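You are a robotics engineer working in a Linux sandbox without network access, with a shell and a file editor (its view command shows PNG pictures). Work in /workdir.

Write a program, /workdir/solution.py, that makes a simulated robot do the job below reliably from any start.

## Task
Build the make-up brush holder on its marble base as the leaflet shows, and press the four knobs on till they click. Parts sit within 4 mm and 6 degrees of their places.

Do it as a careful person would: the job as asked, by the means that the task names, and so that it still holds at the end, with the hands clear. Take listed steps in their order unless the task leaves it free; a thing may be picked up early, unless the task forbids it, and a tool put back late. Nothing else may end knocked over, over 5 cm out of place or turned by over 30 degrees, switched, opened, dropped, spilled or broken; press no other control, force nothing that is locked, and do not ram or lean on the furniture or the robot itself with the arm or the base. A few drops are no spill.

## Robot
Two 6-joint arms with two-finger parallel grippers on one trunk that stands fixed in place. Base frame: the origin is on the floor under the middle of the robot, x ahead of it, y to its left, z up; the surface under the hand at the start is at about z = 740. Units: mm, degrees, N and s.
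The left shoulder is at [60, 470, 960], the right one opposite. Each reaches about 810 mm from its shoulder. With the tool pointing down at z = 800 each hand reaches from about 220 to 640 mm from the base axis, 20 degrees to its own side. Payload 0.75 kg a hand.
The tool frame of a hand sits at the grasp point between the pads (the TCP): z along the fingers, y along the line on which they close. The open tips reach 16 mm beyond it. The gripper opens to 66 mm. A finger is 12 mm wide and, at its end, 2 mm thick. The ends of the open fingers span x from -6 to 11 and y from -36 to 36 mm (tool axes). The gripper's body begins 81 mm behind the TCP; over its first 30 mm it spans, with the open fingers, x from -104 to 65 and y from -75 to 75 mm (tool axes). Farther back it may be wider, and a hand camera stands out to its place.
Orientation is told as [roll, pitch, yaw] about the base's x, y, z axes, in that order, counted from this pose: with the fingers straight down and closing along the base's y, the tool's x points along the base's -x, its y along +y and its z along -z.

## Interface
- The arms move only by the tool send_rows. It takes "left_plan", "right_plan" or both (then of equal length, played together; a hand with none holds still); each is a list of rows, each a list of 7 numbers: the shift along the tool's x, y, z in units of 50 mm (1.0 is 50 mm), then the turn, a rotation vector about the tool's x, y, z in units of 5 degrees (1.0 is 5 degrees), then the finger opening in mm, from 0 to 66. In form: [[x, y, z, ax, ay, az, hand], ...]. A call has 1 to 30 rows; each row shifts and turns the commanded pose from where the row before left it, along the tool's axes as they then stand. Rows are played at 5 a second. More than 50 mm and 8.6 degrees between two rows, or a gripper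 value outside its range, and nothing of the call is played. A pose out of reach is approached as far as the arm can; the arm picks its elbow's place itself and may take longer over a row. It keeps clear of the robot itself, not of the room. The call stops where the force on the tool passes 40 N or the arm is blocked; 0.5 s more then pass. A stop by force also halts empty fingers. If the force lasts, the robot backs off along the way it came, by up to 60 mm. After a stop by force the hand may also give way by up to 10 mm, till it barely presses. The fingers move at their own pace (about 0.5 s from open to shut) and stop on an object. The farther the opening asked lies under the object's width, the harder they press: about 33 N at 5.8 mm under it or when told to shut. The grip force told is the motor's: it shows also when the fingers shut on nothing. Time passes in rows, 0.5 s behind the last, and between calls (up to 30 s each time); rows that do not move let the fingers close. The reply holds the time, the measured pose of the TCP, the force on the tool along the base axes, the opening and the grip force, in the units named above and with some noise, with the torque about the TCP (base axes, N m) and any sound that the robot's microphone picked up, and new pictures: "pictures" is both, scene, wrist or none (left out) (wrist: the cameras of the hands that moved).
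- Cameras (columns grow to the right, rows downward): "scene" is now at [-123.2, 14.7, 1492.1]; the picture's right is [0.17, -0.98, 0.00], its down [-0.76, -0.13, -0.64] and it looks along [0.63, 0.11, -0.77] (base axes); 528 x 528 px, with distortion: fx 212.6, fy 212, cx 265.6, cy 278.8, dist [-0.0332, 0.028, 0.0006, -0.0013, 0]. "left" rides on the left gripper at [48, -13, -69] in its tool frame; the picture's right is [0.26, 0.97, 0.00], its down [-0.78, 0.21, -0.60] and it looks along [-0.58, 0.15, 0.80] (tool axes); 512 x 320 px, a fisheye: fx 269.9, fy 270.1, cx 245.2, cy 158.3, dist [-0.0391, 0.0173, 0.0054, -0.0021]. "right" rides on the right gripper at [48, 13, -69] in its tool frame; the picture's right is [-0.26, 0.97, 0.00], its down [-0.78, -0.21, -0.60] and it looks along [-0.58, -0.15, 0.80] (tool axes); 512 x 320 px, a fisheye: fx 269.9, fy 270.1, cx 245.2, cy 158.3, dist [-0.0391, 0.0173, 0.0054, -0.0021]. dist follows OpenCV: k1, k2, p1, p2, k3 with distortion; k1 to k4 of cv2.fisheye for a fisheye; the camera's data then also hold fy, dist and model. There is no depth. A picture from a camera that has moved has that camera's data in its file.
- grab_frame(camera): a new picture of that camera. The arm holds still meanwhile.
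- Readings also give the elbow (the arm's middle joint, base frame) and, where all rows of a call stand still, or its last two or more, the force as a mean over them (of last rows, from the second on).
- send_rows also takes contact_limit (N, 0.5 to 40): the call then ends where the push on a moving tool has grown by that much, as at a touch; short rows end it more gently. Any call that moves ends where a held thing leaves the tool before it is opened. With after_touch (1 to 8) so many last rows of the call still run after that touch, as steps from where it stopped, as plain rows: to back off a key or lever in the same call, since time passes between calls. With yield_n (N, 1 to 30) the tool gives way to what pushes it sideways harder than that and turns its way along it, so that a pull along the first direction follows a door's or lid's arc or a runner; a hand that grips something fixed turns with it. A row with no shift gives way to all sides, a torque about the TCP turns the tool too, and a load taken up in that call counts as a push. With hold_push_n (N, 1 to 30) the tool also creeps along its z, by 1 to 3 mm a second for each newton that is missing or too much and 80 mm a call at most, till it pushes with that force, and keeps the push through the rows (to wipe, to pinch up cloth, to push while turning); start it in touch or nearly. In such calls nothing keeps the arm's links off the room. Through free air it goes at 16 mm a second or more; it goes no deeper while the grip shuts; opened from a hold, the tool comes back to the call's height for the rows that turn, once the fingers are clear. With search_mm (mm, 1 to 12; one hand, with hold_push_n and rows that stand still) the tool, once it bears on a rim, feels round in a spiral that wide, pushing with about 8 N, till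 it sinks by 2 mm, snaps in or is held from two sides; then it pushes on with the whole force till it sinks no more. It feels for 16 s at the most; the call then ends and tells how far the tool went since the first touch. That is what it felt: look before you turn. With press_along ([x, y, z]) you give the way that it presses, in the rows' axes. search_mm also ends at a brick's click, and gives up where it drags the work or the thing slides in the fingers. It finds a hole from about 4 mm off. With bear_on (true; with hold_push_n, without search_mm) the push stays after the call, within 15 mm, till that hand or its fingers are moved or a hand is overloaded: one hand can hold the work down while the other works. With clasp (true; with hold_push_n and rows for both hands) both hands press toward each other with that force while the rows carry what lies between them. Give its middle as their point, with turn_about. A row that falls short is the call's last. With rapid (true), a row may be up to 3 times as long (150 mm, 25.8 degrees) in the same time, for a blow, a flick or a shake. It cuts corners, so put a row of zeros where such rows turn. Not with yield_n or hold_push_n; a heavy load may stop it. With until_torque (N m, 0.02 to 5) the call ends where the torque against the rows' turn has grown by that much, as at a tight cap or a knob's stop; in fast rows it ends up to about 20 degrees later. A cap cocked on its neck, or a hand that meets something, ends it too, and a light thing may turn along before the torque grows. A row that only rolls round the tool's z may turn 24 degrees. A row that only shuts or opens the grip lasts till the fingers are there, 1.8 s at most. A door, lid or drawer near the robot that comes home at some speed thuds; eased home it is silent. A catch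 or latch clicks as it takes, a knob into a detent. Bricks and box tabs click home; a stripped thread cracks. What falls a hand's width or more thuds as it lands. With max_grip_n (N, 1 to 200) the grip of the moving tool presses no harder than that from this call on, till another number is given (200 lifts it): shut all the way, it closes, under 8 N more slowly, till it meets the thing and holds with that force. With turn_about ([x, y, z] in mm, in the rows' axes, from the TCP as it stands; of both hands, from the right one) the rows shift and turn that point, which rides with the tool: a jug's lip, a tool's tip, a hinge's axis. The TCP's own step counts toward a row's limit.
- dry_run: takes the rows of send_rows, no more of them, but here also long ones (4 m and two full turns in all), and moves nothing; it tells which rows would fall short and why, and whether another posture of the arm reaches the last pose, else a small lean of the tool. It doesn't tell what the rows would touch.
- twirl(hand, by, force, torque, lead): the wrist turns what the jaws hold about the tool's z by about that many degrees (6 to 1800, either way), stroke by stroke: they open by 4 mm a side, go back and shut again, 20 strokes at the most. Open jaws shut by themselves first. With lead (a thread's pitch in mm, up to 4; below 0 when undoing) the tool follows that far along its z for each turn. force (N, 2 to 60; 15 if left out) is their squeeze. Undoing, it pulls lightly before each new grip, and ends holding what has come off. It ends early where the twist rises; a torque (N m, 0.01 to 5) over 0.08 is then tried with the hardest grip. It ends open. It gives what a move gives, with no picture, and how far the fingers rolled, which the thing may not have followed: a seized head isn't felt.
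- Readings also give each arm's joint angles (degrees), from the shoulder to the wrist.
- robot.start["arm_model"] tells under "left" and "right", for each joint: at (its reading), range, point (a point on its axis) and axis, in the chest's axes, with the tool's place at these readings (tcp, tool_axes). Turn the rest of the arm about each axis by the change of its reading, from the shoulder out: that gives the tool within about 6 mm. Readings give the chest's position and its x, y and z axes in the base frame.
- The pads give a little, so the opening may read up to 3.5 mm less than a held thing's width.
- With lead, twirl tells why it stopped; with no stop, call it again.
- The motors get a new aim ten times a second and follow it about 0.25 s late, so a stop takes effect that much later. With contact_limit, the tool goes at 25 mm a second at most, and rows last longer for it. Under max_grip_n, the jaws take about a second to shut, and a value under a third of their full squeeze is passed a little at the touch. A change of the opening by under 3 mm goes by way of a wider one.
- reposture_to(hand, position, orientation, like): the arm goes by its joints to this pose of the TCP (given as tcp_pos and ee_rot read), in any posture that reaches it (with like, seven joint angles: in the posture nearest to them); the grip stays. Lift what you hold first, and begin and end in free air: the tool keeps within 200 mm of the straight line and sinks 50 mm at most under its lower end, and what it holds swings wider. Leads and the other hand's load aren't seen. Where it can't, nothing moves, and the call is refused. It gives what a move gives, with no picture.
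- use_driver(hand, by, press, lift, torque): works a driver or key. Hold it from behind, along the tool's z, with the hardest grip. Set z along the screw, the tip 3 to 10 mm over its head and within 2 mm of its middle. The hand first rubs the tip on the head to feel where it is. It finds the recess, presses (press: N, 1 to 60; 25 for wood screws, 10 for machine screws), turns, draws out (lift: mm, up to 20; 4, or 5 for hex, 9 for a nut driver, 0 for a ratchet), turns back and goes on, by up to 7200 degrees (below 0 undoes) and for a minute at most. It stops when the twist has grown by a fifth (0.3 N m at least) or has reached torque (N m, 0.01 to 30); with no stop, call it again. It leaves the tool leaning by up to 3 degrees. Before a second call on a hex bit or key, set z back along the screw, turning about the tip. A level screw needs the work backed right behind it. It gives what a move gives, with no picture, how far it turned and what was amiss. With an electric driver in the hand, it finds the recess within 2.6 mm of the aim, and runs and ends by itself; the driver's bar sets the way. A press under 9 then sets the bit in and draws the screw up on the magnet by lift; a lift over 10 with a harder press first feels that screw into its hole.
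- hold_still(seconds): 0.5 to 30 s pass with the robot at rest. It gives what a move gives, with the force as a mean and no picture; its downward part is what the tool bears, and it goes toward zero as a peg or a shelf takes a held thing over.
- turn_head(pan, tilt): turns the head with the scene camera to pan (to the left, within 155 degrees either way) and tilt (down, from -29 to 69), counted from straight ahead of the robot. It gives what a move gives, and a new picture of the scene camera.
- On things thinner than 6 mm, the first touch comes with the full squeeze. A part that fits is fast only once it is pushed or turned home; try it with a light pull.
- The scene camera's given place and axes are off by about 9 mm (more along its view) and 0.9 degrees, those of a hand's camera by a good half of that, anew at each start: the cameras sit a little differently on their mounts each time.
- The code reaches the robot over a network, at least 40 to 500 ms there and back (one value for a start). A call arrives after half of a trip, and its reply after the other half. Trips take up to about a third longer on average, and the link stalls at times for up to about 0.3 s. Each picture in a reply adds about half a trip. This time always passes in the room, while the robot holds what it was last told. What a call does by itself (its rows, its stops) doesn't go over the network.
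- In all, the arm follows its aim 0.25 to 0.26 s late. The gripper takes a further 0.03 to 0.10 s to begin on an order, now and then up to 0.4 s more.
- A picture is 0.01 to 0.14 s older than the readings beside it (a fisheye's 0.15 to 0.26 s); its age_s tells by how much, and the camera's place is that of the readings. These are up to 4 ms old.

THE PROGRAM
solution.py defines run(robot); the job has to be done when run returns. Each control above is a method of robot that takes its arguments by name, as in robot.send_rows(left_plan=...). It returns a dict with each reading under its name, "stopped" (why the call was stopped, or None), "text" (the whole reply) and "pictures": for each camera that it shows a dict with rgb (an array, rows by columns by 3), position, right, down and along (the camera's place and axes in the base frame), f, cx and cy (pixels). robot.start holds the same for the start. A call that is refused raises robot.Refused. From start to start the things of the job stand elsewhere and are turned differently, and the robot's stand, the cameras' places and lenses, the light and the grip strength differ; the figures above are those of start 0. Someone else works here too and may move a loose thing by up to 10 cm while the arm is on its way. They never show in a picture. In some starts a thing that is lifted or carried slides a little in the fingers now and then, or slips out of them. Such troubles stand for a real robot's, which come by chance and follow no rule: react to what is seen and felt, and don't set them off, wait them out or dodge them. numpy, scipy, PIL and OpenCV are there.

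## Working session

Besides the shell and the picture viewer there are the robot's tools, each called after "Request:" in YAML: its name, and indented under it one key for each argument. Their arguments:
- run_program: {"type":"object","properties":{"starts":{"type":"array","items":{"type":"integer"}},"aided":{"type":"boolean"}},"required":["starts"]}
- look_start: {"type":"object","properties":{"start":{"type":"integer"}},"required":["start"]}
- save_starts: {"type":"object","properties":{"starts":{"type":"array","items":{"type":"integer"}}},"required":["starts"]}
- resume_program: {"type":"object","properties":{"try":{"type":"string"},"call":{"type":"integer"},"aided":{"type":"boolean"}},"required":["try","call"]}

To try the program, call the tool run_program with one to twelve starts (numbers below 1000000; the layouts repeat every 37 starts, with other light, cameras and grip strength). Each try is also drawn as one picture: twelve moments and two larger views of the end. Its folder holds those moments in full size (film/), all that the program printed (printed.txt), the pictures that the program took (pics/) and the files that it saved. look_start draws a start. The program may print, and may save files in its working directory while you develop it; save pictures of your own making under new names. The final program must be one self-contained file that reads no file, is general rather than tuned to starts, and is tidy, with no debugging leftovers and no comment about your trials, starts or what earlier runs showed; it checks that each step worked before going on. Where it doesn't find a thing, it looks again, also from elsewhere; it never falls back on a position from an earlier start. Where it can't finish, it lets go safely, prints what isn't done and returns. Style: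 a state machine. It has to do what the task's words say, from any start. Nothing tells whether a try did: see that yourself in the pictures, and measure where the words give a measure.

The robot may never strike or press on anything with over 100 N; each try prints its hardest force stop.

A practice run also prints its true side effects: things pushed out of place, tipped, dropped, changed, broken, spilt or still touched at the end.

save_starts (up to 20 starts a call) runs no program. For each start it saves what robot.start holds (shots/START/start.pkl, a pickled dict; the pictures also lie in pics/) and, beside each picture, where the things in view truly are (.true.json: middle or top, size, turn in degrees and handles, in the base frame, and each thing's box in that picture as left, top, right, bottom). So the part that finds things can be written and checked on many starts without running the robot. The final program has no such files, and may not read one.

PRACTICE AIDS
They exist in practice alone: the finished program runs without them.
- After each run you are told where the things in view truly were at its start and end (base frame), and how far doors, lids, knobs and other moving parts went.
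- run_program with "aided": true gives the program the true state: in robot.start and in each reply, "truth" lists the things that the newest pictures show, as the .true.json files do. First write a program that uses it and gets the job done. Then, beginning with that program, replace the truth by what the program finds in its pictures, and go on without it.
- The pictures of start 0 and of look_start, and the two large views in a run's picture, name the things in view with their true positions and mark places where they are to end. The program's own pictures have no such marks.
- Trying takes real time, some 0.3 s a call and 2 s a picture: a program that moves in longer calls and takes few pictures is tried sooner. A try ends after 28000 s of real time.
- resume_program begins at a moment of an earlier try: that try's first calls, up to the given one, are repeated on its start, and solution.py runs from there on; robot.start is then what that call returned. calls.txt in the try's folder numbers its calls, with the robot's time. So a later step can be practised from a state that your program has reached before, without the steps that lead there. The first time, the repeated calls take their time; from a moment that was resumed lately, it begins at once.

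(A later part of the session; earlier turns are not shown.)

```bash
cd /workdir && cat src/h_job.py
```

```text
# ---------------------------------------------------------------- where the base should stand

def strain(rig, places):
    """How hard the arms find it to reach all seats of a base at these places (x, y, yaw)."""
    terms = []
    for hand, askew_cost, limit, scale in ((rig.left, -0.8, 490, 25), (rig.right, 1.1, 610, 40)):
        x, y = (places[:, :2] - hand.chain.shoulder[:2]).T
        askew = abs(wrap(places[:, 2] - np.degrees(np.arctan2(y, x)), 90))
        terms.append(np.maximum(np.hypot(x, y) + askew_cost * askew - limit, 0) / scale)
    return np.hypot(*terms)


def inset_in(outline, points):
    """How far the points lie inside a convex outline that runs anticlockwise."""
    along = unit(np.roll(outline, -1, 0) - outline)
    inward = np.c_[-along[:, 1], along[:, 0]]
    return (points @ inward.T - (outline * inward).sum(1)).min(-1)


def off_path(points, start, ends):
    """The distances of points from the lines that lead from a start to each end."""
    way = ends - start
    t = np.clip((points - start) @ way.T / (np.square(way).sum(1) + 1e-9), 0, 1)
    return np.linalg.norm(points[:, None] - start - t[..., None] * way, axis=-1)


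def plan_slide(rig, base, goal):
    """The hand and the grasp, on a free socket's wall, with which the base can be slid to the goal."""
    things, options = rig.obstacles(base), []
    path = [base.pose(), *between(base.pose(), goal, 50, 15)]
    for hand, (cost, grasp) in itertools.product(rig.hands, BASE.grasps):
        spare = min(15, *(ease(hand, T @ grasp) for T in path))
        trailing = norm((path[0] @ grasp)[:2, 3] - goal[:2, 3]) - norm(path[0][:2, 3] - goal[:2, 3])
        if spare > 1:
            options.append((cost - spare + 0.15 * trailing, len(options), hand, grasp))
    for _, _, hand, grasp in sorted(options)[:20]:
        if min(room(hand, backed(T @ grasp, back), 18, things) for T in path for back in (0, 40)) > 4:
            return hand, grasp
    return None


def base_goals(rig, base, table, knobs):
    """Poses to which the base can be slid, better than its own and best first, with the knobs in the way."""
    here = np.r_[base.place()[:2], yaw_of(base.pose())]
    places = np.array(list(itertools.product(range(250, 560, 10), range(-30, 230, 10), here[2] + np.arange(-28, 29, 7))))
    spots = np.reshape([knob.place()[:2] for knob in knobs], (-1, 2))
    in_way = off_path(spots, here[:2], places[:, :2]) < 105
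    cost = (strain(rig, places) ** 2 + np.linalg.norm(places[:, :2] - here[:2], axis=1) / 300
            + abs(places[:, 2] - here[2]) / 100 + 0.5 * in_way.sum(0))
    slight = (np.linalg.norm(places[:, :2] - here[:2], axis=1) < 25) & (abs(places[:, 2] - here[2]) < 12)
    cost[slight | (inset_in(table, places[:, :2]) < 72)] = np.inf
    fixtures = [thing for thing in rig.obstacles() if not isinstance(thing, Part)]
    rim = square(BASE_HALF, -12, np.linspace(-60, 45, 8))
    needed = min(10.0, clearance(apply(base.pose(), rim), fixtures) - 1)
    for k in np.argsort(cost)[:(cost < 0.8 * strain(rig, here[None])[0] ** 2 - 0.2).sum()]:
        goal = frame((*places[k, :2], base.place()[2]), yaw=places[k, 2])
        if all(clearance(apply(T, rim), fixtures, 12) >= needed for T in between(base.pose(), goal, 20, 7)[::-1]):
            yield goal, [knob for knob, near in zip(knobs, in_way[:, k]) if near]


# ---------------------------------------------------------------- the job

ORDER = [WHITE, TEAL] + [POST] * 4 + [PANE] * 4 + [FRAME] + [KNOB] * 4
SURVEY = [("left", 280, 330, 0), ("left", 280, 110, 0), ("right", 280, -330, 0), ("right", 280, -110, 0),
          ("right", 390, -220, 0), ("right", 390, -430, 0), ("right", 330, -60, 30), ("left", 390, 220, 0),
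          ("left", 330, 60, -30), ("left", 390, 430, 0), ("right", 250, -220, -40), ("right", 420, -130, 50)]


class Build:
    """The job as a state machine: each state is a method that returns the next state."""

    MOST_ATTEMPTS, MOST_SETBACKS = 14, 7

    def __init__(self, robot):
        self.rig = rig = Rig(robot)
        self.base, self.leaflet = Part(rig, BASE), rig.add("leaflet", leaflet_shape())
        self.rack, self.board = rig.add("rack", RACK), rig.add("board", BOARD)
        self.parts = [Part(rig, kind) for kind in ORDER]
        for slot, plate in enumerate(self.of(TEAL) + self.of(WHITE) + self.of(PANE)):
            plate.put(self.rack, frame((0, 40 * slot, 13)), [1.2, 0.7, 0.3, 1.5, 0.1, 0.5])
        for y, post in zip((84, 28, -28, -84), self.of(POST)):
            post.put(self.board, frame((0, y, 12)), [0.4, 0.4, 0.3, 0.3, 0.3, 1.0])
        self.of(FRAME)[0].put(self.board, frame((-100, 55, 21)), [1.0, 1.0, 0.3, 0.1, 0.1, 1.0])
        self.table, self.leaflet_score, self.misses = np.zeros((0, 2)), 0.5, []
        self.part = self.hand = self.fitter = self.trouble = self.last_seen = None
        self.slides = self.setbacks = 0

    def run(self):
        state = self.wake
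        while state:
            try:
                state = state()
            except (Trouble, self.rig.robot.Refused) as trouble:
                self.trouble, self.setbacks = trouble, self.setbacks + 1
                if state == self.finish:
                    state = self.report
                elif state == self.give_up:
                    state = self.finish
                else:
                    state = self.recover if self.setbacks <= self.MOST_SETBACKS else self.give_up

    # What is known

    def of(self, kind):
        return [part for part in self.parts if part.kind is kind]

    def built(self, kind):
        return [part for part in self.of(kind) if part.seat is not None]

    def loose(self, kind):
        return [part for part in self.of(kind) if part.seat is None and part.found()]

    def due(self):
        """The sort of part that the leaflet asks for next."""
        return next((part.kind for part in self.parts if part.seat is None), None)

    def members(self, holder):
        return [part for part in self.parts if part.parent is holder and part.placed]

    def vacancy(self, kind, hand):
        """The next seat for a part (as poses in the base's frame), its mates and the points to watch."""
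        posts = self.built(POST)
        if kind is WHITE:
            return [frame(-GROOVE_DEPTH * UP, yaw=yaw) for yaw in QUARTERS], [], [(-37, 0, 6), (37, 0, 6), (0, 0, 40)]
        if kind is TEAL:
            white, = self.built(WHITE)
            return [white.seat @ frame(yaw=yaw) for yaw in (90, 270)], [white], [(0, 0, z) for z in (6, 40, 80)]
        if kind is FRAME:
            return [frame(POST_TOP * UP, yaw=yaw) for yaw in QUARTERS], posts, square(PITCH, 18, (PITCH,))
        free = [place for place in square(PITCH, 0, (0 if kind is PANE else PITCH,))
                if all(norm(part.seat[:2, 3] - place[:2]) > 9 for part in self.built(kind))]
        place = max(free, key=lambda place: norm(apply(self.base.pose(), place) - hand.chain.shoulder))
        if kind is POST:
            return [frame(place - SOCKET_DEPTH * UP, yaw=yaw) for yaw in QUARTERS], [], [(0, 0, 13), (0, 0, 32)]
        if kind is PANE:
            mates = [post for post in posts if norm(post.seat[:2, 3] - place[:2]) < 50]
            return [frame(place, yaw=bearing(place) + yaw) for yaw in (90, 270)], mates, [(-38, 0, 85), (38, 0, 85)]
        top = place + (POST_TOP + FRAME_HEIGHT + 1) * UP
        return [frame(top, yaw=yaw) for yaw in range(0, 360, 20)], self.built(FRAME), [(0, 0, 8), (0, 0, 25)]

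    # Looking round

    def take_in(self, hand):
        """Notes all that the hand's camera shows of the table and of the things not yet found."""
        if not hand.calibrated:
            self.rig.calibrate(hand)
        view, = self.rig.look(hand)
        colours = Colours(view, self.rig.woods)
        for holder in (self.base, self.board, self.rack):
            edged = [body for body in (holder, *self.members(holder)) if len(body.shape.rows)]
            if edged and holder.placed:
                view.fit(edged, need=0.45, least=12)
            elif edged:
                locate(colours, holder, self.members(holder), BASE_HEIGHT * (holder is self.base))
        dots = self.leaflet.shape.dots + (0, 0, TABLE_Z, 0, 0)
        for place in colours.spot(dots, lambda places: abs(places[:, 2]) < 50, self.leaflet_score)[:1]:
            self.leaflet.put(None, frame((*place[:2], TABLE_Z), yaw=place[2]), np.zeros(6))
            self.leaflet_score = colours.score(dots, place[None])[0]
        bare = np.r_[self.table, colours.table()].astype(np.float32)
        self.table = cv2.convexHull(bare)[:, 0].astype(float) if len(bare) else self.table
        self.note_knobs(colours)

    def note_knobs(self, colours):
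        """Notes the loose knobs in a picture, passing over what other things and earlier misses account for."""
        taken, eye = [knob for knob in self.of(KNOB) if knob.parent is not None], colours.view.camera.place()
        holders = [holder for holder in (self.board, self.rack) if holder.placed]
        fitted = np.reshape([knob.centre() for knob in taken], (-1, 3))
        for xy in colours.knobs(KNOB.shape):
            place = np.array([*xy, TABLE_Z + 9 * (clearance(np.array([(*xy, TABLE_Z + 4)]), holders) < 0)])
            top = place[None] + 14 * UP
            others = [thing for thing in self.rig.obstacles() if thing not in self.of(KNOB) or thing in taken]
            if blocked(eye, top, others)[0] or (off_path(fitted, eye, top) < 18).any():
                continue
            free = [knob for knob in self.of(KNOB) if knob not in taken]
            apart = [norm(knob.place() - place) if knob.placed else 32 for knob in free]
            if free and min(apart) <= 32 and sum(norm(miss - place) < 14 for miss in self.misses) < 2:
                taken.append(free[int(np.argmin(apart))])
                taken[-1].put(None, frame(place), [8, 8, 0.5, 0, 0, 0])
                taken[-1].studied = False

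    def missing(self):
        """What has to be found before the job can go on."""
        wanted = [self.base] + [part for part in self.parts if part.seat is None and part.kind is not KNOB]
        return [part for part in wanted if not part.found()] or (self.due() is KNOB and not self.loose(KNOB))

    def nearest_hand(self, place):
        return min((hand for hand in self.rig.hands if not hand.load), key=lambda hand: norm(hand.chain.shoulder - place))

    def refind(self, thing):
        """Looks down on the place of a thing that may have been moved. False if it is not found."""
        place, yaw, members = thing.place(), yaw_of(thing.pose()), self.members(thing)
        hand = self.nearest_hand(place)
        go_look(hand, np.mean([body.place() for body in members or [thing]], 0) + 20 * UP, 300, 58)
        colours = Colours(self.rig.look(hand)[0], self.rig.woods)

        def near(places):
            return (np.linalg.norm(places[:, :2] - place[:2], axis=1) < 170) & (abs(wrap(places[:, 2] - yaw)) < 44)

        if thing in self.of(KNOB):
            thing.placed = False
            self.note_knobs(colours)
            return thing.placed
        found = locate(colours, thing, members, BASE_HEIGHT * (thing is self.base), near)
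        if thing is self.base:
            self.note_knobs(colours)
        return found

    def shoot_round(self, centre, distance):
        """Views of a place from three sides."""
        hand, shots = self.nearest_hand(centre), []

        def merit(eye):
            return min([220] + [norm(eye - shot.view.camera.place()) for shot in shots]) / 60

        for stand in self.rig.stands:
            go_look(hand, centre, distance, 55, merit=merit)
            shots.append(self.rig.shoot(hand, stand))
        return shots

    # The states

    def wake(self):
        for hand in self.rig.hands:
            hand.jump(rest_pose(hand))
        return self.survey

    def survey(self):
        """Looks over the table, and from further places while something is missing."""
        for number, (side, x, y, heading) in enumerate(SURVEY):
            if not self.missing() and (number > 3 or self.part):
                return self.place_base
            hand = getattr(self.rig, side)
            hand.opening = 66.0
            travel(hand, frame((x, y, TABLE_Z + 280), hand_axes(heading)))
            self.take_in(hand)
        if self.missing():
            raise Trouble("a part was not found")
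        return self.place_base

    def place_base(self):
        """Slides the base to where both arms reach all of it, unless it stands well enough."""
        rig, base = self.rig, self.base
        if strain(rig, np.array([[*base.place()[:2], yaw_of(base.pose())]]))[0] < 0.9 or self.slides > 5:
            return self.fetch
        for goal, knobs in itertools.islice(base_goals(rig, base, self.table, self.loose(KNOB)), 25):
            plan = plan_slide(rig, base, goal)
            if plan:
                self.slides += 1
                if knobs:
                    self.restage(knobs[0], goal)
                else:
                    self.slide_base(*plan, goal)
                return self.survey
        return self.fetch

    def slide_base(self, hand, grasp, goal):
        base = self.part = self.base
        self.hand = hand
        make_way(hand, *(T @ grasp for T in between(base.pose(), goal, 50, 15)))
        reach_for(hand, base, grasp, 18.0, 15)
        close_on(hand, base)
        base.join(hand.tool)
        hand.glide(goal @ inverse(base.local), step=7, free=False)
        self.leave_base()
        base.placed = self.refind(base)

    def leave_base(self):
        T = self.base.pose()
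        self.base.put(None, frame((*T[:2, 3], TABLE_Z + BASE_HEIGHT), yaw=yaw_of(T)), [5, 5, 0.4, 0.15, 0.15, 6])
        let_go(self.hand)

    def free_spots(self, part, goal):
        """Spots of bare table in easy reach that lie off the base's way to the goal, best first."""
        rig, spots = self.rig, TABLE_CELLS[::2, ::2].reshape(-1, 3)
        size = norm(np.subtract(*part.shape.span())) / 2
        spots = spots[(inset_in(self.table, spots[:, :2]) > size + 18)
                      & (off_path(spots[:, :2], self.base.place()[:2], goal[None, :2, 3])[:, 0] > size + 133)]
        reach = np.min([np.linalg.norm((spots - hand.chain.shoulder)[:, :2], axis=1) for hand in rig.hands], 0)
        cost = np.maximum(abs(reach - 470) - 80, 0) + 0.25 * np.linalg.norm(spots - part.place(), axis=1)
        wanted = max(42, size + 12)
        free = [spot for spot in spots[np.argsort(cost)] if clearance(spot[None], rig.obstacles(part), 100) > wanted]
        return distinct(np.reshape(free, (-1, 3)), 45.0, 25)

    def handy(self, part, T):
        """Whether the part could be taken to its seat from this pose."""
        before = part.parent, part.local
        part.parent, part.local = None, T
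        grasp = self.best_plan(part)[3]
        part.parent, part.local = before
        return grasp is not None

    def restage(self, part, goal):
        """Moves a part to a free spot of the table, where it is out of the way and easier to take."""
        options = {hand: list(grips(hand, part)) for hand in self.rig.hands}
        self.part, self.hand, self.fitter, self.last_seen = part, None, None, part.centre()
        for spot in self.free_spots(part, goal):
            for poses in stages(part, spot):
                plans = [(*plan_move(hand, part, poses, options[hand]), hand) for hand in options]
                _, grasp, index, hand = max(plans, key=lambda plan: plan[0])
                if grasp is not None and (part.kind is not self.due() or self.handy(part, poses[index])):
                    self.hand = hand
                    pick(hand, part, grasp)
                    return set_down(hand, poses[index])
        raise Trouble(f"the {part.name} or its seat is out of reach")

    def best_plan(self, part):
        """The score, hand and grasp that suit the part and its seat best, and what is known of that seat."""
        plans = []
        for hand in self.rig.hands:
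            seats, mates, sights = self.vacancy(part.kind, hand)
            score, grasp, index = plan_move(hand, part, [self.base.pose() @ seat for seat in seats])
            plans.append((score, part, hand, grasp, seats[index or 0], mates, sights))
        return max(plans, key=lambda plan: plan[0])

    def fetch(self):
        """Picks up a part of the sort that is due: one that is astray first, and of the knobs the hardest to reach."""
        kind, self.fitter = self.due(), None
        if kind is None:
            return self.finish
        parts = sorted(self.loose(kind), key=lambda part: (part.parent is not None, -lean_of(part.pose()) // 20))
        plans = map(self.best_plan, parts)
        if kind is KNOB:
            plan = min(plans, key=lambda plan: plan[0])
        else:
            plan = next((plan for plan in plans if plan[3] is not None), None)
        if plan is None or plan[3] is None:
            self.setbacks += 1
            self.restage(plan[1] if plan else parts[0], self.base.pose())
            return self.fetch if self.setbacks <= self.MOST_SETBACKS else self.give_up
        _, self.part, self.hand, grasp, *target = plan
        self.last_seen = self.part.centre()
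        pick(self.hand, self.part, grasp)
        self.fitter = Fitter(self.hand, self.base, *target)
        self.rig.sounds = ""
        self.fitter.watch()
        return self.carry

    def carry(self):
        f = self.fitter
        if not f.engaged():
            travel(f.hand, f.tool(raised(f.kind.entry + 12)))
        f.look(slide=2.0)
        return self.seat

    def seat(self):
        """Makes one attempt to seat the part and looks at what came of it; now and then from a new side."""
        f = self.fitter
        if f.attempts >= (4 if f.kind is KNOB else self.MOST_ATTEMPTS):
            self.trouble, self.setbacks = f"the {f.kind.name} would not go in", self.setbacks + 1
            if f.kind is not KNOB or self.setbacks > self.MOST_SETBACKS:
                return self.give_up
            self.put_back()
            return self.study
        f.attempts += 1
        home = ROUTINES[f.kind](f, f.attempts - 1)
        f.look(slide=0.8)
        if home if f.kind is KNOB else f.seated() and (home or f.kind is not WHITE):
            return self.release
        return self.seat if f.attempts % 3 else self.change_view

    def change_view(self):
        f = self.fitter
        f.watch(shun=f.watcher.camera.place())
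        return self.carry

    def release(self):
        f = self.fitter
        resting = f.seat @ lean_white(f) if f.kind is WHITE else f.seat
        f.part.seat = f.seat
        f.part.put(self.base, resting, SEAT_DOUBTS.get(f.kind, LEAN_DOUBTS)[0 if f.kind is WHITE else -1])
        let_go(f.hand)
        return self.check

    def check(self):
        """Sees that the part has stayed in its seat."""
        f = self.fitter
        f.hand.grip(66.0, 2)
        views = self.rig.look(f.watcher, f.hand)
        confirm_base(views, self.base)
        if confirm_seated(views, f.part) is False:
            raise Gone(f.part)
        if f.kind is TEAL:
            confirm_seated(views, f.mates[0])
        self.setbacks, self.fitter = 0, None
        return self.survey

    def recover(self):
        """After a setback: keeps what is still held, and has the things concerned found again."""
        hand, part, trouble = self.hand, self.part, self.trouble
        load = hand.load if hand else None
        if load is self.base:
            self.leave_base()
        elif load and hand.holds(load.kind):
            return self.carry_on
        elif load:
            self.last_seen = part.centre()
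            part.go_back()
            if part.kind is KNOB:
                part.put(None, frame((*self.last_seen[:2], TABLE_Z)), np.zeros(6))
            let_go(hand)
        for hand in self.rig.hands:
            if room(hand, hand.pose(), hand.width, self.rig.obstacles()) < 15:
                let_go(hand)
        self.fitter = None
        if isinstance(trouble, Gone) and trouble.thing is self.base or part is self.base:
            self.base.placed = self.refind(self.base)
        elif part is None:
            pass
        elif part.kind is KNOB:
            self.misses += [part.place()] * isinstance(trouble, Gone)
            if isinstance(trouble, Toppled) or part.seat is None and self.refind(part) and load:
                return self.study
        elif load or part.parent not in (self.board, self.rack) or self.setbacks > 1 or not self.refind(part.parent):
            return self.search
        return self.survey

    def carry_on(self):
        """Goes on with the part that is still in the fingers."""
        if self.fitter is None:
            self.put_back()
            return self.survey
        if isinstance(self.trouble, Gone) and self.trouble.thing is self.base:
            self.refind(self.base)
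        return self.change_view

    def study(self):
        """Looks at a knob from three sides to tell whether it stands, or how it lies."""
        knob = self.part
        views = [shot.view for shot in self.shoot_round(knob.centre(), 120)]
        guesses = [guess(knob, KNOB_DOUBT, frame(knob.centre()))] + knob_guesses(knob)
        knob.placed = knob.studied = bool(confirm(views, knob, guesses, enough=1.0, bias=0.0))
        return self.survey

    def search(self):
        """Finds a part that has gone missing, and any of its neighbours that it has upset."""
        lost, centre = self.part, np.array([*self.last_seen[:2], TABLE_Z + 40])
        shots = self.shoot_round(centre, 240 if self.setbacks % 2 else 320)
        views = [shot.view for shot in shots]
        near = [part for part in self.parts if part.seat is None and part.kind is not KNOB and part is not lost
                and part.placed and norm(part.centre() - centre) < 190]
        for part in near:
            part.placed = confirm(views, part, [guess(part, doubt) for doubt in LEAN_DOUBTS], need=0.36) is not False
        if lost.placed:
            found = confirm(views, lost, [guess(lost, doubt) for doubt in LEAN_DOUBTS], need=0.48)
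            lost.placed = bool(found) and False not in [shot.shows(lost) for shot in shots]
        seat, lost.seat = lost.seat, lost.seat if lost.placed else None
        for part in sorted([lost] + near, key=lambda part: part.kind is not FRAME):
            if not part.placed:
                part.placed = Hunt(shots, part, self.rig.obstacles()).find(centre, 200) or part is not lost
        if not lost.placed:
            raise Trouble(f"the {lost.name} was not found")
        if seat is not None and at_seat(lost.kind, inverse(self.base.pose() @ seat) @ lost.pose()):
            lost.seat = seat
            lost.put(self.base, seat, LEAN_DOUBTS[-1])
        return self.survey

    def put_back(self):
        holder, local = self.part.origin
        f, self.fitter = self.fitter, None
        if f and f.engaged():
            f.lift(f.kind.entry + 12)
        set_down(self.hand, local if holder is None else holder.pose() @ local)
        if holder is not None:
            self.part.go_back()

    def give_up(self):
        """Puts a part that is still held back where it came from."""
        if self.hand and self.hand.load is self.base:
            self.leave_base()
        elif self.hand and self.hand.load:
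            self.put_back()
        return self.finish

    def finish(self):
        for hand in self.rig.hands:
            if hand.load:
                let_go(hand)
        for hand in self.rig.hands:
            hand.opening = 66.0
            travel(hand, rest_pose(hand))
        return self.report

    def report(self):
        left = [part.name for part in self.parts if part.seat is None]
        print(f"Not done ({self.trouble}): " + ", ".join(left) if left else "The holder is built.")


def run(robot):
    Build(robot).run()
```

```bash
cd /workdir && cat tmp/dbg.py | head -120; wc -l runs/025_start83/log.txt runs/025_start114/log.txt
```

```text
import pickle,time,sys,types,io,os,traceback
np.set_printoptions(precision=1,suppress=True,linewidth=200)
LOG=[];ROBOT=[None];CALL0=[0];DRY=[0];NV=[0]
_F=open('log.txt','w')
def note(*a):print(*a,file=_F,flush=True)
def ncall():return CALL0[0]+len(LOG)+DRY[0]
def now():return '[%d %.0fs]'%(ncall(),LOG[-1]['reply']['t'] if LOG else 0)
_call=Rig.call
def _logged(self,name,**a):
    r=_call(self,name,**a)
    LOG.append(dict(n=ncall()+1,name=name,args=a,reply={k:v for k,v in r.items() if k!='pictures'},aim={h.side:h.aim for h in self.hands},pose={h.side:h.pose() for h in self.hands}))
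    if r.get('heard') or r['stopped']:note(now(),'HEARD',r.get('heard'),'STOP',r['stopped'])
    for h in self.hands:
        if h.load and r[h.side+'_gripper_force']<12:note(now(),'WEAK',h.load.name,r[h.side+'_gripper_force'],h.width,h.pose()[:3,3])
    return r
Rig.call=_logged
class _P(pickle.Pickler):
    def persistent_id(self,o):
        if o is ROBOT[0]:return 'robot'
        if isinstance(o,type) and o.__module__==__name__:return 'c:'+o.__name__
        if isinstance(o,Kind):return 'c:'+[k for k in('BASE','WHITE','TEAL','POST','PANE','FRAME','KNOB') if globals()[k] is o][0]
        if isinstance(o,BaseException):return 's:'+str(o)
class _U(pickle.Unpickler):
    def persistent_load(self,i):return ROBOT[0] if i=='robot' else i[2:] if i[0]=='s' else globals()[i[2:]]
def checkpoint(obj,name):
    _P(open('ck_%04d.pkl'%ncall(),'wb')).dump((obj,name,ncall(),NV[0]))
def restore(path):
    obj,name,CALL0[0],NV[0]=_U(open(path,'rb')).load();return obj,name
_can=Hand.can_play
def _cp(self,a):
    DRY[0]+=1;ok=_can(self,a)
    if not ok:note('  dry run refused',self.side,self.chain.forward(a[-1])[:3,3])
    return ok
Hand.can_play=_cp
def variant(tag):
    os.makedirs('/tmp/var',exist_ok=True)
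    for k in range(99):
        try:os.mkdir('/tmp/var/%s_%d'%(tag,k));return k
        except FileExistsError:pass
def draw(view,s=2):
    im=cv2.resize(view.pic['rgb'][...,::-1].copy(),None,fx=s,fy=s,interpolation=cv2.INTER_CUBIC)
    if view.fitted:
        uv,share,sl=view.edges(view.fitted);uv=uv[:,:2]
        for p,sh in zip(uv,share):cv2.circle(im,tuple(int(v) for v in ((p+.5)*s-.5)*16),10,(0,255,0) if sh>0.04 else (255,128,0),-1,cv2.LINE_AA,4)
    cv2.imwrite('v%03d.jpg'%view.nv,im[::-1,::-1])
_look=Rig.look
def _llook(self,*hands):
    vs=_look(self,*hands)
    for v,h in zip(vs,hands):v.nv=NV[0];NV[0]+=1;v.who=h.side[0];v.fitted=[];draw(v)
    return vs
Rig.look=_llook
FITS=[];SEEN=[];CAL=[]
_fit=View.fit
def _lfit(self,bodies,*a,**k):
    ok=_fit(self,bodies,*a,**k)
    if bodies[0].name=='tool':CAL.append(self.support);return ok
    self.fitted+=[b for b in bodies if b not in self.fitted]
    FITS.append('%s%s%.2f/%d'%(self.who,':' if ok else '!',self.support,self.exposed));return ok
View.fit=_lfit
_confirm=confirm
def confirm(views,body,*a,**k):
    FITS.clear();r=_confirm(views,body,*a,**k)
    SEEN.append('%s %s %s;'%(body.name.split()[0][:5],{1:'',False:'ABSENT',None:'hid'}.get(r,'#%s'%r),' '.join(FITS[:45 if len(views)>2 else 6])));SEEN[0]=SEEN[0] if SEEN[0][0]=='v' else 'v%d '%views[0].nv+SEEN[0]
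    for v in views:draw(v)
    return r
def flush():
    if SEEN:note('      ',*SEEN);SEEN.clear()
_locate=locate
def locate(c,body,*a,**k):
    FITS.clear();r=_locate(c,body,*a,**k);draw(c.view);flush();note('   locate v%d'%c.view.nv,body.name,r,*FITS,*((body.place(),round(yaw_of(body.pose()))) if r else ()));return r
def foff(f,p=(0,0,0)):return np.r_[apply(f.pose(),p)-p,turn_of(f.pose()[:3,:3])].round(1)
def logged(cls,name,after):
    old=getattr(cls,name)
    def new(self,*a,**k):
        r=old(self,*a,**k);flush();note(now(),name,*after(self,r,a));return r
    setattr(cls,name,new)
def spread(b,o):
    A=adjoint(inverse(b.pose()))@(b.slope()-o.slope());return np.sqrt(np.maximum(np.diag(A@b.belief.cov@A.T),0))
for _n in('look','hover','press','trace'):logged(Fitter,_n,lambda f,r,a,n=_n:(foff(f),)+((spread(f.part,f.base)[:3],*[twist_of(inverse(m.seat)@m.local) for m in f.mates[:2]]) if n=='look' else ()))
logged(Rig,'calibrate',lambda r,_,a:(a[0].side,a[0].calibrated,(inverse(Hand.MOUNTS[a[0].side])@a[0].camera.local)[:3,3],sorted(np.reshape(CAL[-27:],(9,3)).mean(1).round(2).tolist())[::-2]))
logged(Build,'note_knobs',lambda b,r,a:[k.place()[:2].round() for k in b.loose(KNOB)])
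logged(Build,'slide_base',lambda b,r,a:(a[0].side,'goal',a[2][:2,3],round(yaw_of(a[2]))))
logged(Build,'restage',lambda b,r,a:(a[0].name,a[0].place(),round(lean_of(a[0].pose()))))
logged(Build,'study',lambda b,r,a:(b.part.placed,b.part.centre(),'lean',round(lean_of(b.part.pose())),round(bearing(b.part.pose()[:3,2]))))
logged(Hunt,'find',lambda h,r,a:(h.part.name,r,h.part.centre(),h.part.pose()[:3,2].round(2).tolist()))
_pick=pick
def pick(hand,part,g):
    note(now(),'pick',part.name,hand.side,part.place(),'lean',round(lean_of(part.pose())),'tilt',round(lean_of(g@frame(R=DOWN))));_pick(hand,part,g);flush()
def wrap_state(name):
    old=getattr(Build,name)
    def new(self):
        flush();note(now(),'==',name,*([self.fitter.kind.name,self.fitter.attempts] if name in('seat','release') else []))
        if name in('fetch','carry','recover','place_base','search'):checkpoint(self,name)
        try:r=old(self)
        except Exception as e:flush();note(now(),'TROUBLE',repr(e));raise
        if name=='check':flush();note('   left at',twist_of(inverse(self.part.seat)@self.part.local))
        return r
    setattr(Build,name,new)
for _n in STATES if 'STATES' in globals() else ('wake','survey','place_base','fetch','carry','seat','release','check','recover','search','study','carry_on','change_view','give_up','finish','rescue'):
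    if hasattr(Build,_n):wrap_state(_n)
RESUME=None
def run(robot):
    ROBOT[0]=robot
    try:
        if RESUME:
            b,name=restore(RESUME);b.wake=getattr(b,name)
            for h in b.rig.hands:h.read(robot.start)
        else:b=Build(robot)
        b.run()
    except Exception:flush();note(traceback.format_exc()[-900:]);print('CRASH')
    finally:pickle.dump(LOG,open('log.pkl','wb'));note(now(),'END cpu %.0f'%time.process_time())
  184 runs/025_start83/log.txt
  268 runs/025_start114/log.txt
  452 total
```

View /workdir/runs/025_start114/film.png

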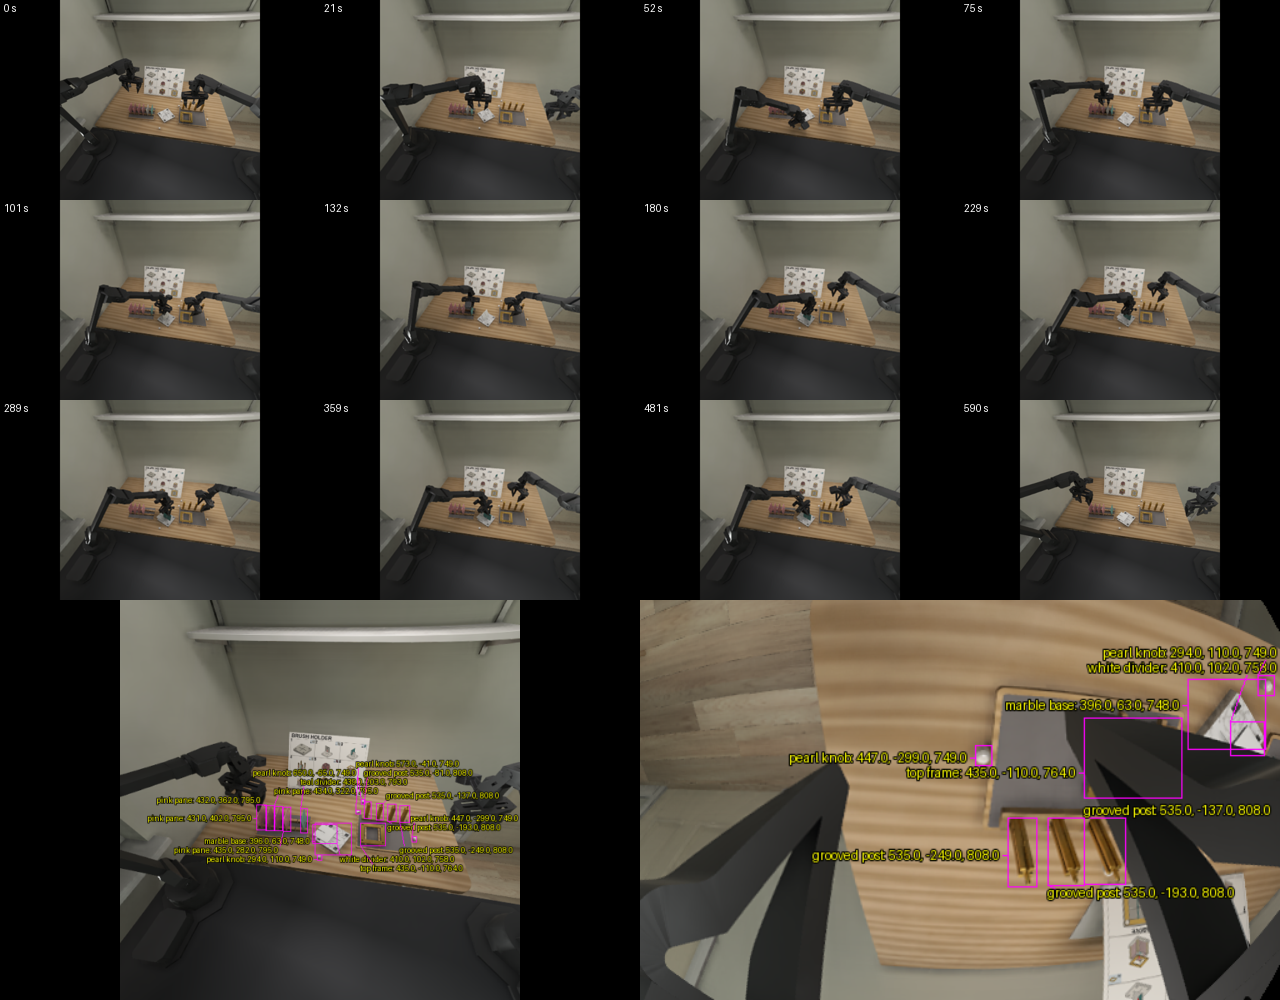

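```bash
cd /workdir && grep -n "pick white" runs/025_start114/log.txt; awk '/pick white/{p=1} p' runs/025_start114/log.txt | head -70 | cut -c1-250
```

```text
33:[52 72s] pick white divider left [434.1 240.1 753. ] lean 2 tilt 0
[52 72s] pick white divider left [434.1 240.1 753. ] lean 2 tilt 0
       v11 white  l:0.60/18; white  l:0.57/20;
[64 90s] == carry
       v13 marbl  r:0.91/41 l:0.92/36; white  l:0.43/12 r:0.54/12 l:0.43/12 r:0.54/12 l!0.27/8 r:0.54/12;
[67 94s] look [-1.4  0.5 17.4  0.3  0.3 -0.4] [0.4 0.2 0.3]
[67 94s] == seat white divider 0
[68 96s] hover [ 3.8 -1.6 10.8 -7.6 -4.4  0.1]
[69 97s] press [ 4.3 -2.7  7.3 -8.  -4.4  0. ]
[70 98s] press [ 4.6 -1.4  7.  -7.9 -4.4  0. ]
[71 99s] press [ 4.9 -1.3  6.9 -7.9 -4.5  0. ]
[72 99s] press [ 5.1 -1.   6.8 -7.8 -4.5 -0.1]
[73 100s] press [ 5.2 -0.5  6.9 -7.8 -4.5 -0.1]
[74 101s] press [ 5.3  3.2  5.9 -7.2 -4.5 -0.3]
[75 102s] press [ 4.7  2.9  4.9 -7.4 -4.5 -0.2]
[76 106s] press [ 0.8 -1.3  0.6 -0.3 -0.4 -0.2]
[77 107s] press [ 1.7 -1.3  0.6 -0.2 -0.2 -0.2]
       v15 marbl  r:0.91/36 l:0.90/32; white  l:0.49/10 r:0.49/8 l:0.51/10 r:0.48/8 l:0.51/10 r:0.48/8;
[78 108s] look [ 0.9 -0.9  0.2  0.   0.3 -0.4] [0.4 0.3 0.4]
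[78 108s] == release white divider 1
[79 112s] press [  1.   -0.9   0.8 -15.9  -0.4  -0.2]
[82 116s] == check
       v17 marbl  r:0.87/42 l:0.83/50; white  r:0.73/11 l:0.52/20;
   left at [  0.5  -0.4   0.3 -18.9   0.1  -0. ]
[84 118s] == survey
[84 118s] == place_base
[84 118s] == fetch
[84 118s] pick teal divider left [435.3 199.1 752.9] lean 1 tilt 0
       v19 teal  l:0.57/17; teal  l:0.55/21;
[95 136s] == carry
       v21 marbl  r:0.82/43 l:0.76/34; teal  l:0.58/12 r:0.71/13; white  r:0.55/8 l:0.40/13 r:0.55/8 l!0.40/13 r!0.02/9 l!0.14/8;
[99 147s] look [-1.5 -0.2 92.8  0.4 -0.2  0.3] [0.4 0.3 0.4] [  0.5  -0.4   0.4 -19.3   0.1  -0.1]
[99 147s] == seat teal divider 0
[101 151s] hover [-25.5 -11.9  83.8   0.3 -29.8  -0.1]
       v23 marbl  r:0.86/43 l:0.81/45; teal  l:0.65/12 r:0.74/13; white  r:0.61/10 l:0.36/13 r:0.61/10 l!0.36/13 r!0.02/9 l!0.20/8;
[102 152s] look [-26.8 -11.8  84.4   0.3 -29.7  -0.3] [0.4 0.3 0.3] [  0.4  -0.4   0.5 -19.2   0.   -0.2]
[103 153s] hover [-25.8 -12.8  80.2   0.  -30.   -0.2]
[104 154s] press [-25.5 -12.5  76.4   0.  -29.9  -0.1]
[105 157s] press [ -8.   -2.5  78.    0.3 -30.1   0. ]
[106 161s] press [-6.5 -3.4 76.9  0.1 -5.5  0.2]
[107 164s] press [-1.3 -2.4 46.5  0.1 -0.5  0.3]
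       v25 marbl  r:0.81/41 l:0.76/32; teal  l:0.54/12 r:0.59/11; white ABSENT r!0.23/5 l!0.09/13 r!0.23/5 l!0.09/15 r!0.40/5 l!0.31/4;
[108 165s] look [-1.1 -2.5 46.6  0.2 -0.3  0.3] [0.4 0.2 0.4] [0. 0. 0. 0. 0. 0.]
[113 170s] hover [-4.  -5.6 43.  -8.   0.1  0.6]
[114 171s] press [-4.1 -5.5 41.  -7.9  0.1  0.5]
[115 172s] press [-4.4 -3.3 41.  -7.7  0.4  0.4]
[116 173s] press [-4.6 -3.1 38.4 -7.7  0.5  0.5]
[117 176s] press [ 0.8 -1.1 35.4 -0.2 -0.1 -0.2]
[118 178s] press [ 4.1 -5.   7.2 -0.7 -0.  -0.5]
[119 180s] press [ 5.6 -4.3  6.  -0.6  0.3 -0.5]
[120 182s] trace [ 7.6 -2.1  5.   0.1 -0.5 -0.4]
[121 184s] press [ 8.6 -2.5  4.5  0.1 -0.6 -0.5]
[122 186s] press [ 5.2 -2.8  6.4 -0.1  0.6 -0.5]
[123 191s] trace [ 5.7  0.1  4.5  0.3 -0.4  0. ]
[124 193s] press [ 5.9  0.5  4.4  0.4 -0.5 -0.2]
[125 195s] press [ 6.2 -2.3  6.2 -0.3  0.3 -0.2]
[126 201s] trace [ 6.   0.2  4.3  0.4 -0.6 -0.2]
[127 202s] press [ 6.1  0.2  4.2  0.4 -0.6 -0.1]
       v27 marbl  r:0.84/38 l:0.88/29; teal  l:0.35/11 r:0.48/7 l:0.40/10 r:0.58/8 l:0.40/10 r:0.58/8; white hid r!0.14/4 l!0.11/3 r!0.19/4 l!0.13/3 r!0.09/5 l!0.00/1;
[128 203s] look [ 3.3  0.5  4.4  0.6  2.  -0.1] [0.5 0.2 0.6] [ 0.  0.  0.  0.  0. -0.]
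[128 203s] == seat teal divider 1
[129 206s] press [ 5.9 -4.6  4.5 -0.5  0.9 -0.6]
[130 208s] trace [ 7.3 -2.4  4.1  0.1 -0.1 -0.1]
[131 210s] press [ 8.2 -1.9  3.5  0.2 -0.4 -0.4]
[132 212s] press [ 5.3 -2.3  7.  -0.2  0.4 -0.1]
[133 217s] trace [ 5.7 -0.   3.7  0.2 -0.4 -0.3]
[134 219s] press [ 6.1  0.6  3.3  0.4 -0.5 -0.2]
[135 221s] press [ 4.  -1.4  8.  -0.2  0.7 -0.1]
[136 226s] trace [ 6.5 -0.   3.2  0.1 -0.5  0.2]
[137 228s] press [ 6.9  0.2  2.9  0.3 -0.6 -0.3]
       v29 marbl  r:0.85/39 l:0.86/28; teal #2 l!0.22/9 r:0.41/6 l:0.47/10 r:0.57/8 l:0.48/10 r:0.58/8; white hid r!0.09/4 l!0.00/2 r!0.12/4 l!0.00/2 r!0.06/5 l!0.00/1;
```

```bash
cd /workdir && awk '/pick white/{p=1} p' runs/025_start83/log.txt | head -110 | cut -c1-220
```

```text
[42 58s] pick white divider left [530.2 286.  752.8] lean 2 tilt 0
       v7 white  l:0.69/16; white  l:0.64/18;
[53 77s] == carry
       v9 marbl  r:0.80/43 l:0.87/38; white  l:0.69/14 r:0.43/12;
[56 82s] look [ 1.1  1.9 15.8  0.  -0.4 -0. ] [0.4 0.2 0.3]
[56 82s] == seat white divider 0
[57 84s] hover [ 3.  -2.3  9.9 -7.9 -3.9 -0.1]
[58 86s] press [ 2.5 -2.7  6.8 -8.  -4.  -0.2]
[59 87s] press [ 2.9 -1.1  6.7 -7.8 -4.1 -0.4]
[60 88s] press [ 4.1 -1.2  6.3 -7.9 -4.4 -0.3]
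[61 90s] press [ 3.5  2.6  5.3 -7.4 -4.3  0.1]
[62 94s] press [ 1.3 -1.   0.8 -0.4 -0.6  0.1]
[63 95s] press [ 1.4 -1.   0.8 -0.4 -0.5  0.1]
       v11 marbl  r:0.81/37 l:0.84/34; white  l:0.66/14 r:0.43/8;
[64 96s] look [ 0.4 -0.5  0.2 -0.1  0.7  0.1] [0.4 0.2 0.3]
[64 96s] == release white divider 1
[65 100s] press [  0.8  -0.6   0.4 -15.8  -0.4  -0.2]
[68 104s] == check
       v13 marbl  r:0.81/43 l:0.82/53; white  r:0.33/11 l:0.49/19 r!0.33/11 l:0.49/19 r!0.33/11 l!0.18/19;
   left at [  0.2  -0.4   0.1 -19.2   0.    0. ]
[70 107s] == survey
[70 107s] == place_base
[70 107s] == fetch
[70 107s] pick teal divider left [525.2 250.3 752.5] lean 2 tilt 0
       v15 teal  l:0.63/17; teal  l:0.66/18;
[81 123s] == carry
       v17 marbl  r:0.82/43 l:0.86/36; teal  l:0.65/16 r:0.57/13; white  r:0.34/8 l:0.43/12 r!0.36/8 l:0.44/12 r!0.04/9 l!0.09/7;
[84 129s] look [ 2.2  0.4 90.5  0.2 -1.1  0.3] [0.6 0.3 0.4] [ -0.1  -0.4  -0.1 -19.1  -0.1  -0. ]
[84 129s] == seat teal divider 0
[85 133s] hover [27.7 12.7 83.4 -0.2 29.7 -0.1]
       v19 marbl  r:0.81/42 l:0.84/47; teal  l:0.73/16 r:0.64/13; white  r:0.34/10 l:0.33/15 r!0.34/10 l!0.33/15 r!0.02/9 l!0.15/11;
[86 134s] look [27.3 13.7 83.3 -0.3 30.2  0.1] [0.5 0.3 0.3] [ -0.2  -0.3   0.1 -19.1  -0.1  -0. ]
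[89 137s] hover [25.3 13.3 79.8  0.1 30.  -0.2]
[90 139s] press [24.5 12.6 75.6 -0.1 29.8 -0.2]
[91 142s] press [ 6.2  3.5 77.5 -0.2 30.1  0.1]
[92 146s] press [ 4.9  3.9 74.7  0.   5.1  0.1]
[93 149s] press [-1.4  2.6 45.3 -0.3  0.4  0.4]
       v21 marbl  r:0.82/41 l:0.84/32; teal  l:0.66/16 r:0.51/11; white ABSENT r!0.11/5 l!0.10/10 r!0.17/5 l!0.13/9 r!0.30/5 l!0.24/5;
[94 150s] look [-0.9  2.4 45.3 -0.5  0.3  0.5] [0.4 0.2 0.3] [ 0.  0.  0. -0. -0. -0.]
[99 156s] hover [ 1.4  5.5 43.9  7.8  0.   0.2]
[100 158s] press [ 4.1  5.9 38.4  7.6  0.1  0.7]
[101 159s] press [ 4.4  4.9 37.4  7.7 -0.2  0.7]
[102 160s] press [ 4.7  3.3 36.6  7.6 -0.4  0.7]
[103 163s] press [ 0.6  1.2 34.5  0.4  0.2  0.5]
[104 166s] press [-0.9  3.7  7.9  0.7  0.   0.1]
[105 167s] press [-2.   1.9  6.6  0.2 -0.9  0.4]
[106 169s] trace [-5.3  0.9  5.3 -0.3  0.5  0.3]
[107 172s] press [-5.8  0.3  5.  -0.3  0.5  0.3]
[108 173s] press [-1.2  2.6  5.8  0.4 -0.9  0.4]
[109 179s] trace [-3.2 -0.   4.6 -0.4  0.1  0.4]
[110 182s] press [-4.4 -0.1  3.8 -0.2  0.4 -0.1]
[111 183s] press [-1.1  1.9  6.1  0.3 -0.7  0.3]
[112 189s] trace [-4.6 -0.4  3.4 -0.3  0.4  0.1]
[113 191s] press [-6.  -1.3  2.8 -0.6  0.5 -0.2]
       v23 marbl  r:0.76/36 l:0.88/29; teal  l:0.49/15 r:0.33/7 l:0.53/15 r:0.52/7; white hid r!0.18/4 l!0.09/4 r!0.18/4 l!0.13/4 r!0.05/5 l!0.00/2;
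[114 192s] look [-3.8 -0.9  2.7 -0.7 -1.1  0.3] [0.7 0.2 0.6] [ 0.  0.  0. -0. -0. -0.]
[114 192s] == seat teal divider 1
[115 195s] press [-2.6  1.4  5.1  0.3 -1.  -0.1]
[116 197s] trace [-4.1  0.1  2.5 -0.3  0.1 -0.1]
[117 199s] press [-4.4  0.1  2.4 -0.3  0.2 -0.2]
[118 200s] press [-0.1  2.7  6.4  0.6 -0.9  0.4]
[119 206s] trace [-5.  -0.5  2.4 -0.1  0.4  0.3]
[120 208s] press [-5.1 -0.5  2.2 -0.2  0.3 -0.1]
[121 210s] press [-1.9  1.8  4.7  0.3 -0.6  0.5]
[122 216s] trace [-5.6  0.3  1.9 -0.2  0.4 -0.3]
[123 218s] press [-5.6 -0.2  1.9 -0.3  0.5 -0.2]
       v25 marbl  r:0.78/38 l:0.84/29; teal #2 l:0.45/15 r:0.32/6 l:0.54/14 r:0.51/8; white hid r!0.18/4 l!0.09/4 r!0.18/4 l!0.14/4 r!0.07/5 l!0.00/1;
[124 219s] look [ 0.8 -0.3  3.1 -0.4 -5.5 -0.2] [0.6 0.3 0.6] [ 0.  0.  0.  0.  0. -0.]
[124 219s] == seat teal divider 2
[125 223s] press [-2.4  3.1  5.3  0.5 -1.3 -0. ]
[126 225s] trace [-3.9  1.3  3.   0.1  0.   0.4]
[127 227s] press [-4.3  1.5  2.8  0.1  0.2  0.4]
[128 228s] press [-0.3  2.1  5.8  0.5 -0.8  0.2]
[129 234s] trace [-3.5 -0.4  2.9 -0.   0.2  0.4]
[130 236s] press [-3.6 -0.4  2.7 -0.1  0.2  0. ]
[131 238s] press [ 0.8  1.8  4.8  0.4 -1.2  0.2]
[132 244s] trace [-3.2 -0.8  2.9 -0.2  0.2  0.3]
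[133 246s] press [-3.4 -1.2  2.8 -0.3  0.2 -0. ]
       v27 marbl  r:0.79/37 l:0.88/27; teal  l:0.54/14 r:0.52/7; white hid r!0.00/2 l!0.20/4 r!0.00/2 l!0.26/4 r!0.05/3 l!0.00/1;
[134 247s] look [-1.4 -1.2  2.5 -0.4 -1.5 -0. ] [0.6 0.3 0.6] [ 0.  0.  0.  0. -0.  0.]
[134 247s] == change_view
[136 249s] == carry
       v29 marbl  r:0.81/37 l:0.88/27; teal  l:0.55/13 r:0.32/5 l:0.55/13 r!0.32/5 l:0.48/13 r!0.11/3; white ABSENT r!0.03/5 l!0.19/4 r!0.08/5 l!0.22/4 r!0.05/3 l!0.00/1;
[137 250s] look [-0.8 -1.1  2.7 -0.4 -2.  -0.1] [0.8 0.4 0.9] [-0.  0.  0.  0. -0.  0.]
[137 250s] == seat teal divider 3
[138 252s] press [-1.   2.7  5.   0.3 -1.3 -0.2]
[139 255s] trace [-3.2  1.1  2.1 -0.1 -0.2  0.3]
[140 257s] press [-3.8  0.5  1.9 -0.2  0.1  0.4]
       v31 marbl  r:0.77/39 l:0.88/27; teal  l:0.51/13 r:0.32/4 l:0.51/13 r!0.09/3 l:0.56/13 r!0.08/3; white ABSENT r!0.09/5 l!0.00/2 r!0.15/5 l!0.00/2 r!0.05/5 l!0.00/1;
[141 258s] look [-3.3  0.4  1.2 -0.1 -0.3  0.4] [1.  0.4 0.9] [-0.  0.  0.  0. -0.  0.]
[141 258s] == release teal divider 4
[144 263s] == check
       v33 marbl  r:0.68/40 l:0.66/50; teal  r!0.04/7 l:0.36/11 r!0.05/6 l!0.36/11; white ABSENT r!0.04/8 l!0.11/18 r!0.08/8 l!0.27/10 r!0.05/7 l!0.13/12;
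   left at [-0.   0.1 -0.1  1.5  0.4  0.3]
[146 265s] == survey
[146 265s] == place_base
[146 265s] == fetch
[146 265s] pick post right [585.2 -34.7 752. ] lean 0 tilt 46
       v35 post #2 r:0.32/16 r:0.81/17; post  r:0.81/16;
[159 290s] == carry
       v37 marbl ABSENT l!0.34/21 r!0.00/0 l!0.35/22 r!0.00/0 l!0.35/22 r!0.00/0;
[162 296s] TROUBLE Gone('the marble base is not where it should be')
[162 296s] == recover
[162 296s] == carry_on
   locate v39 marble base False
[165 301s] note_knobs [534.  23.] [609. -17.] [643.  98.] [ 590. -341.]
[165 301s] == change_view
[167 306s] == carry
       v40 marbl ABSENT l!0.33/21 r!0.00/0 l!0.37/21 r!0.00/0 l!0.38/21 r!0.00/0;
[168 307s] TROUBLE Gone('the marble base is not where it should be')
```

```bash
cd /workdir && cat dev/mont.py | head -20; cat tmp/crop.py; python dev/mont.py /tmp/m.jpg 2 0.7 runs/025_start114/v0{23,24,25,26}.jpg runs/025_start83/v0{19,20,21,22}.jpg
```

```text
import sys,cv2,numpy as np
def mont(ims,cols,out):
    h=max(i.shape[0] for i in ims);w=max(i.shape[1] for i in ims)
    rows=(len(ims)+cols-1)//cols
    M=np.zeros((rows*h,cols*w,3),np.uint8)
    for k,i in enumerate(ims):
        r,c=divmod(k,cols);M[r*h:r*h+i.shape[0],c*w:c*w+i.shape[1]]=i
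    cv2.imwrite(out,M)
if __name__=='__main__':
    out=sys.argv[1];cols=int(sys.argv[2]);s=float(sys.argv[3])
    ims=[]
    for f in sys.argv[4:]:
        i=cv2.imread(f);i=cv2.resize(i,None,fx=s,fy=s,interpolation=cv2.INTER_CUBIC if s>=1 else cv2.INTER_AREA)
        cv2.putText(i,'/'.join(f.split('/')[-3:])[-34:],(3,14),0,0.45,(0,255,255),1);ims.append(i)
    mont(ims,cols,out)
# crop.py out run scale half v1 v2 ... : crops round the green overlay
import sys,cv2,numpy as np;sys.path.insert(0,'/workdir/dev');from mont import mont
out,run,s,h=sys.argv[1],sys.argv[2],float(sys.argv[3]),int(sys.argv[4]);ims=[]
for v in sys.argv[5:]:
    i=cv2.imread(f'/workdir/runs/{run}/v{int(v):03d}.jpg');g=(i[...,1].astype(int)-i[...,2]>90)&(i[...,1].astype(int)-i[...,0]>90)
    y,x=np.median(np.argwhere(g),0).astype(int) if g.any() else (400,512)
    c=np.pad(i,((h,h),(h,h),(0,0)))[y:y+2*h,x:x+2*h];c=cv2.resize(c,None,fx=s,fy=s,interpolation=cv2.INTER_CUBIC);cv2.putText(c,v,(3,14),0,.5,(0,255,255),1);ims.append(c)
mont(ims,max(1,int(1500/(2*h*s))),out)
```

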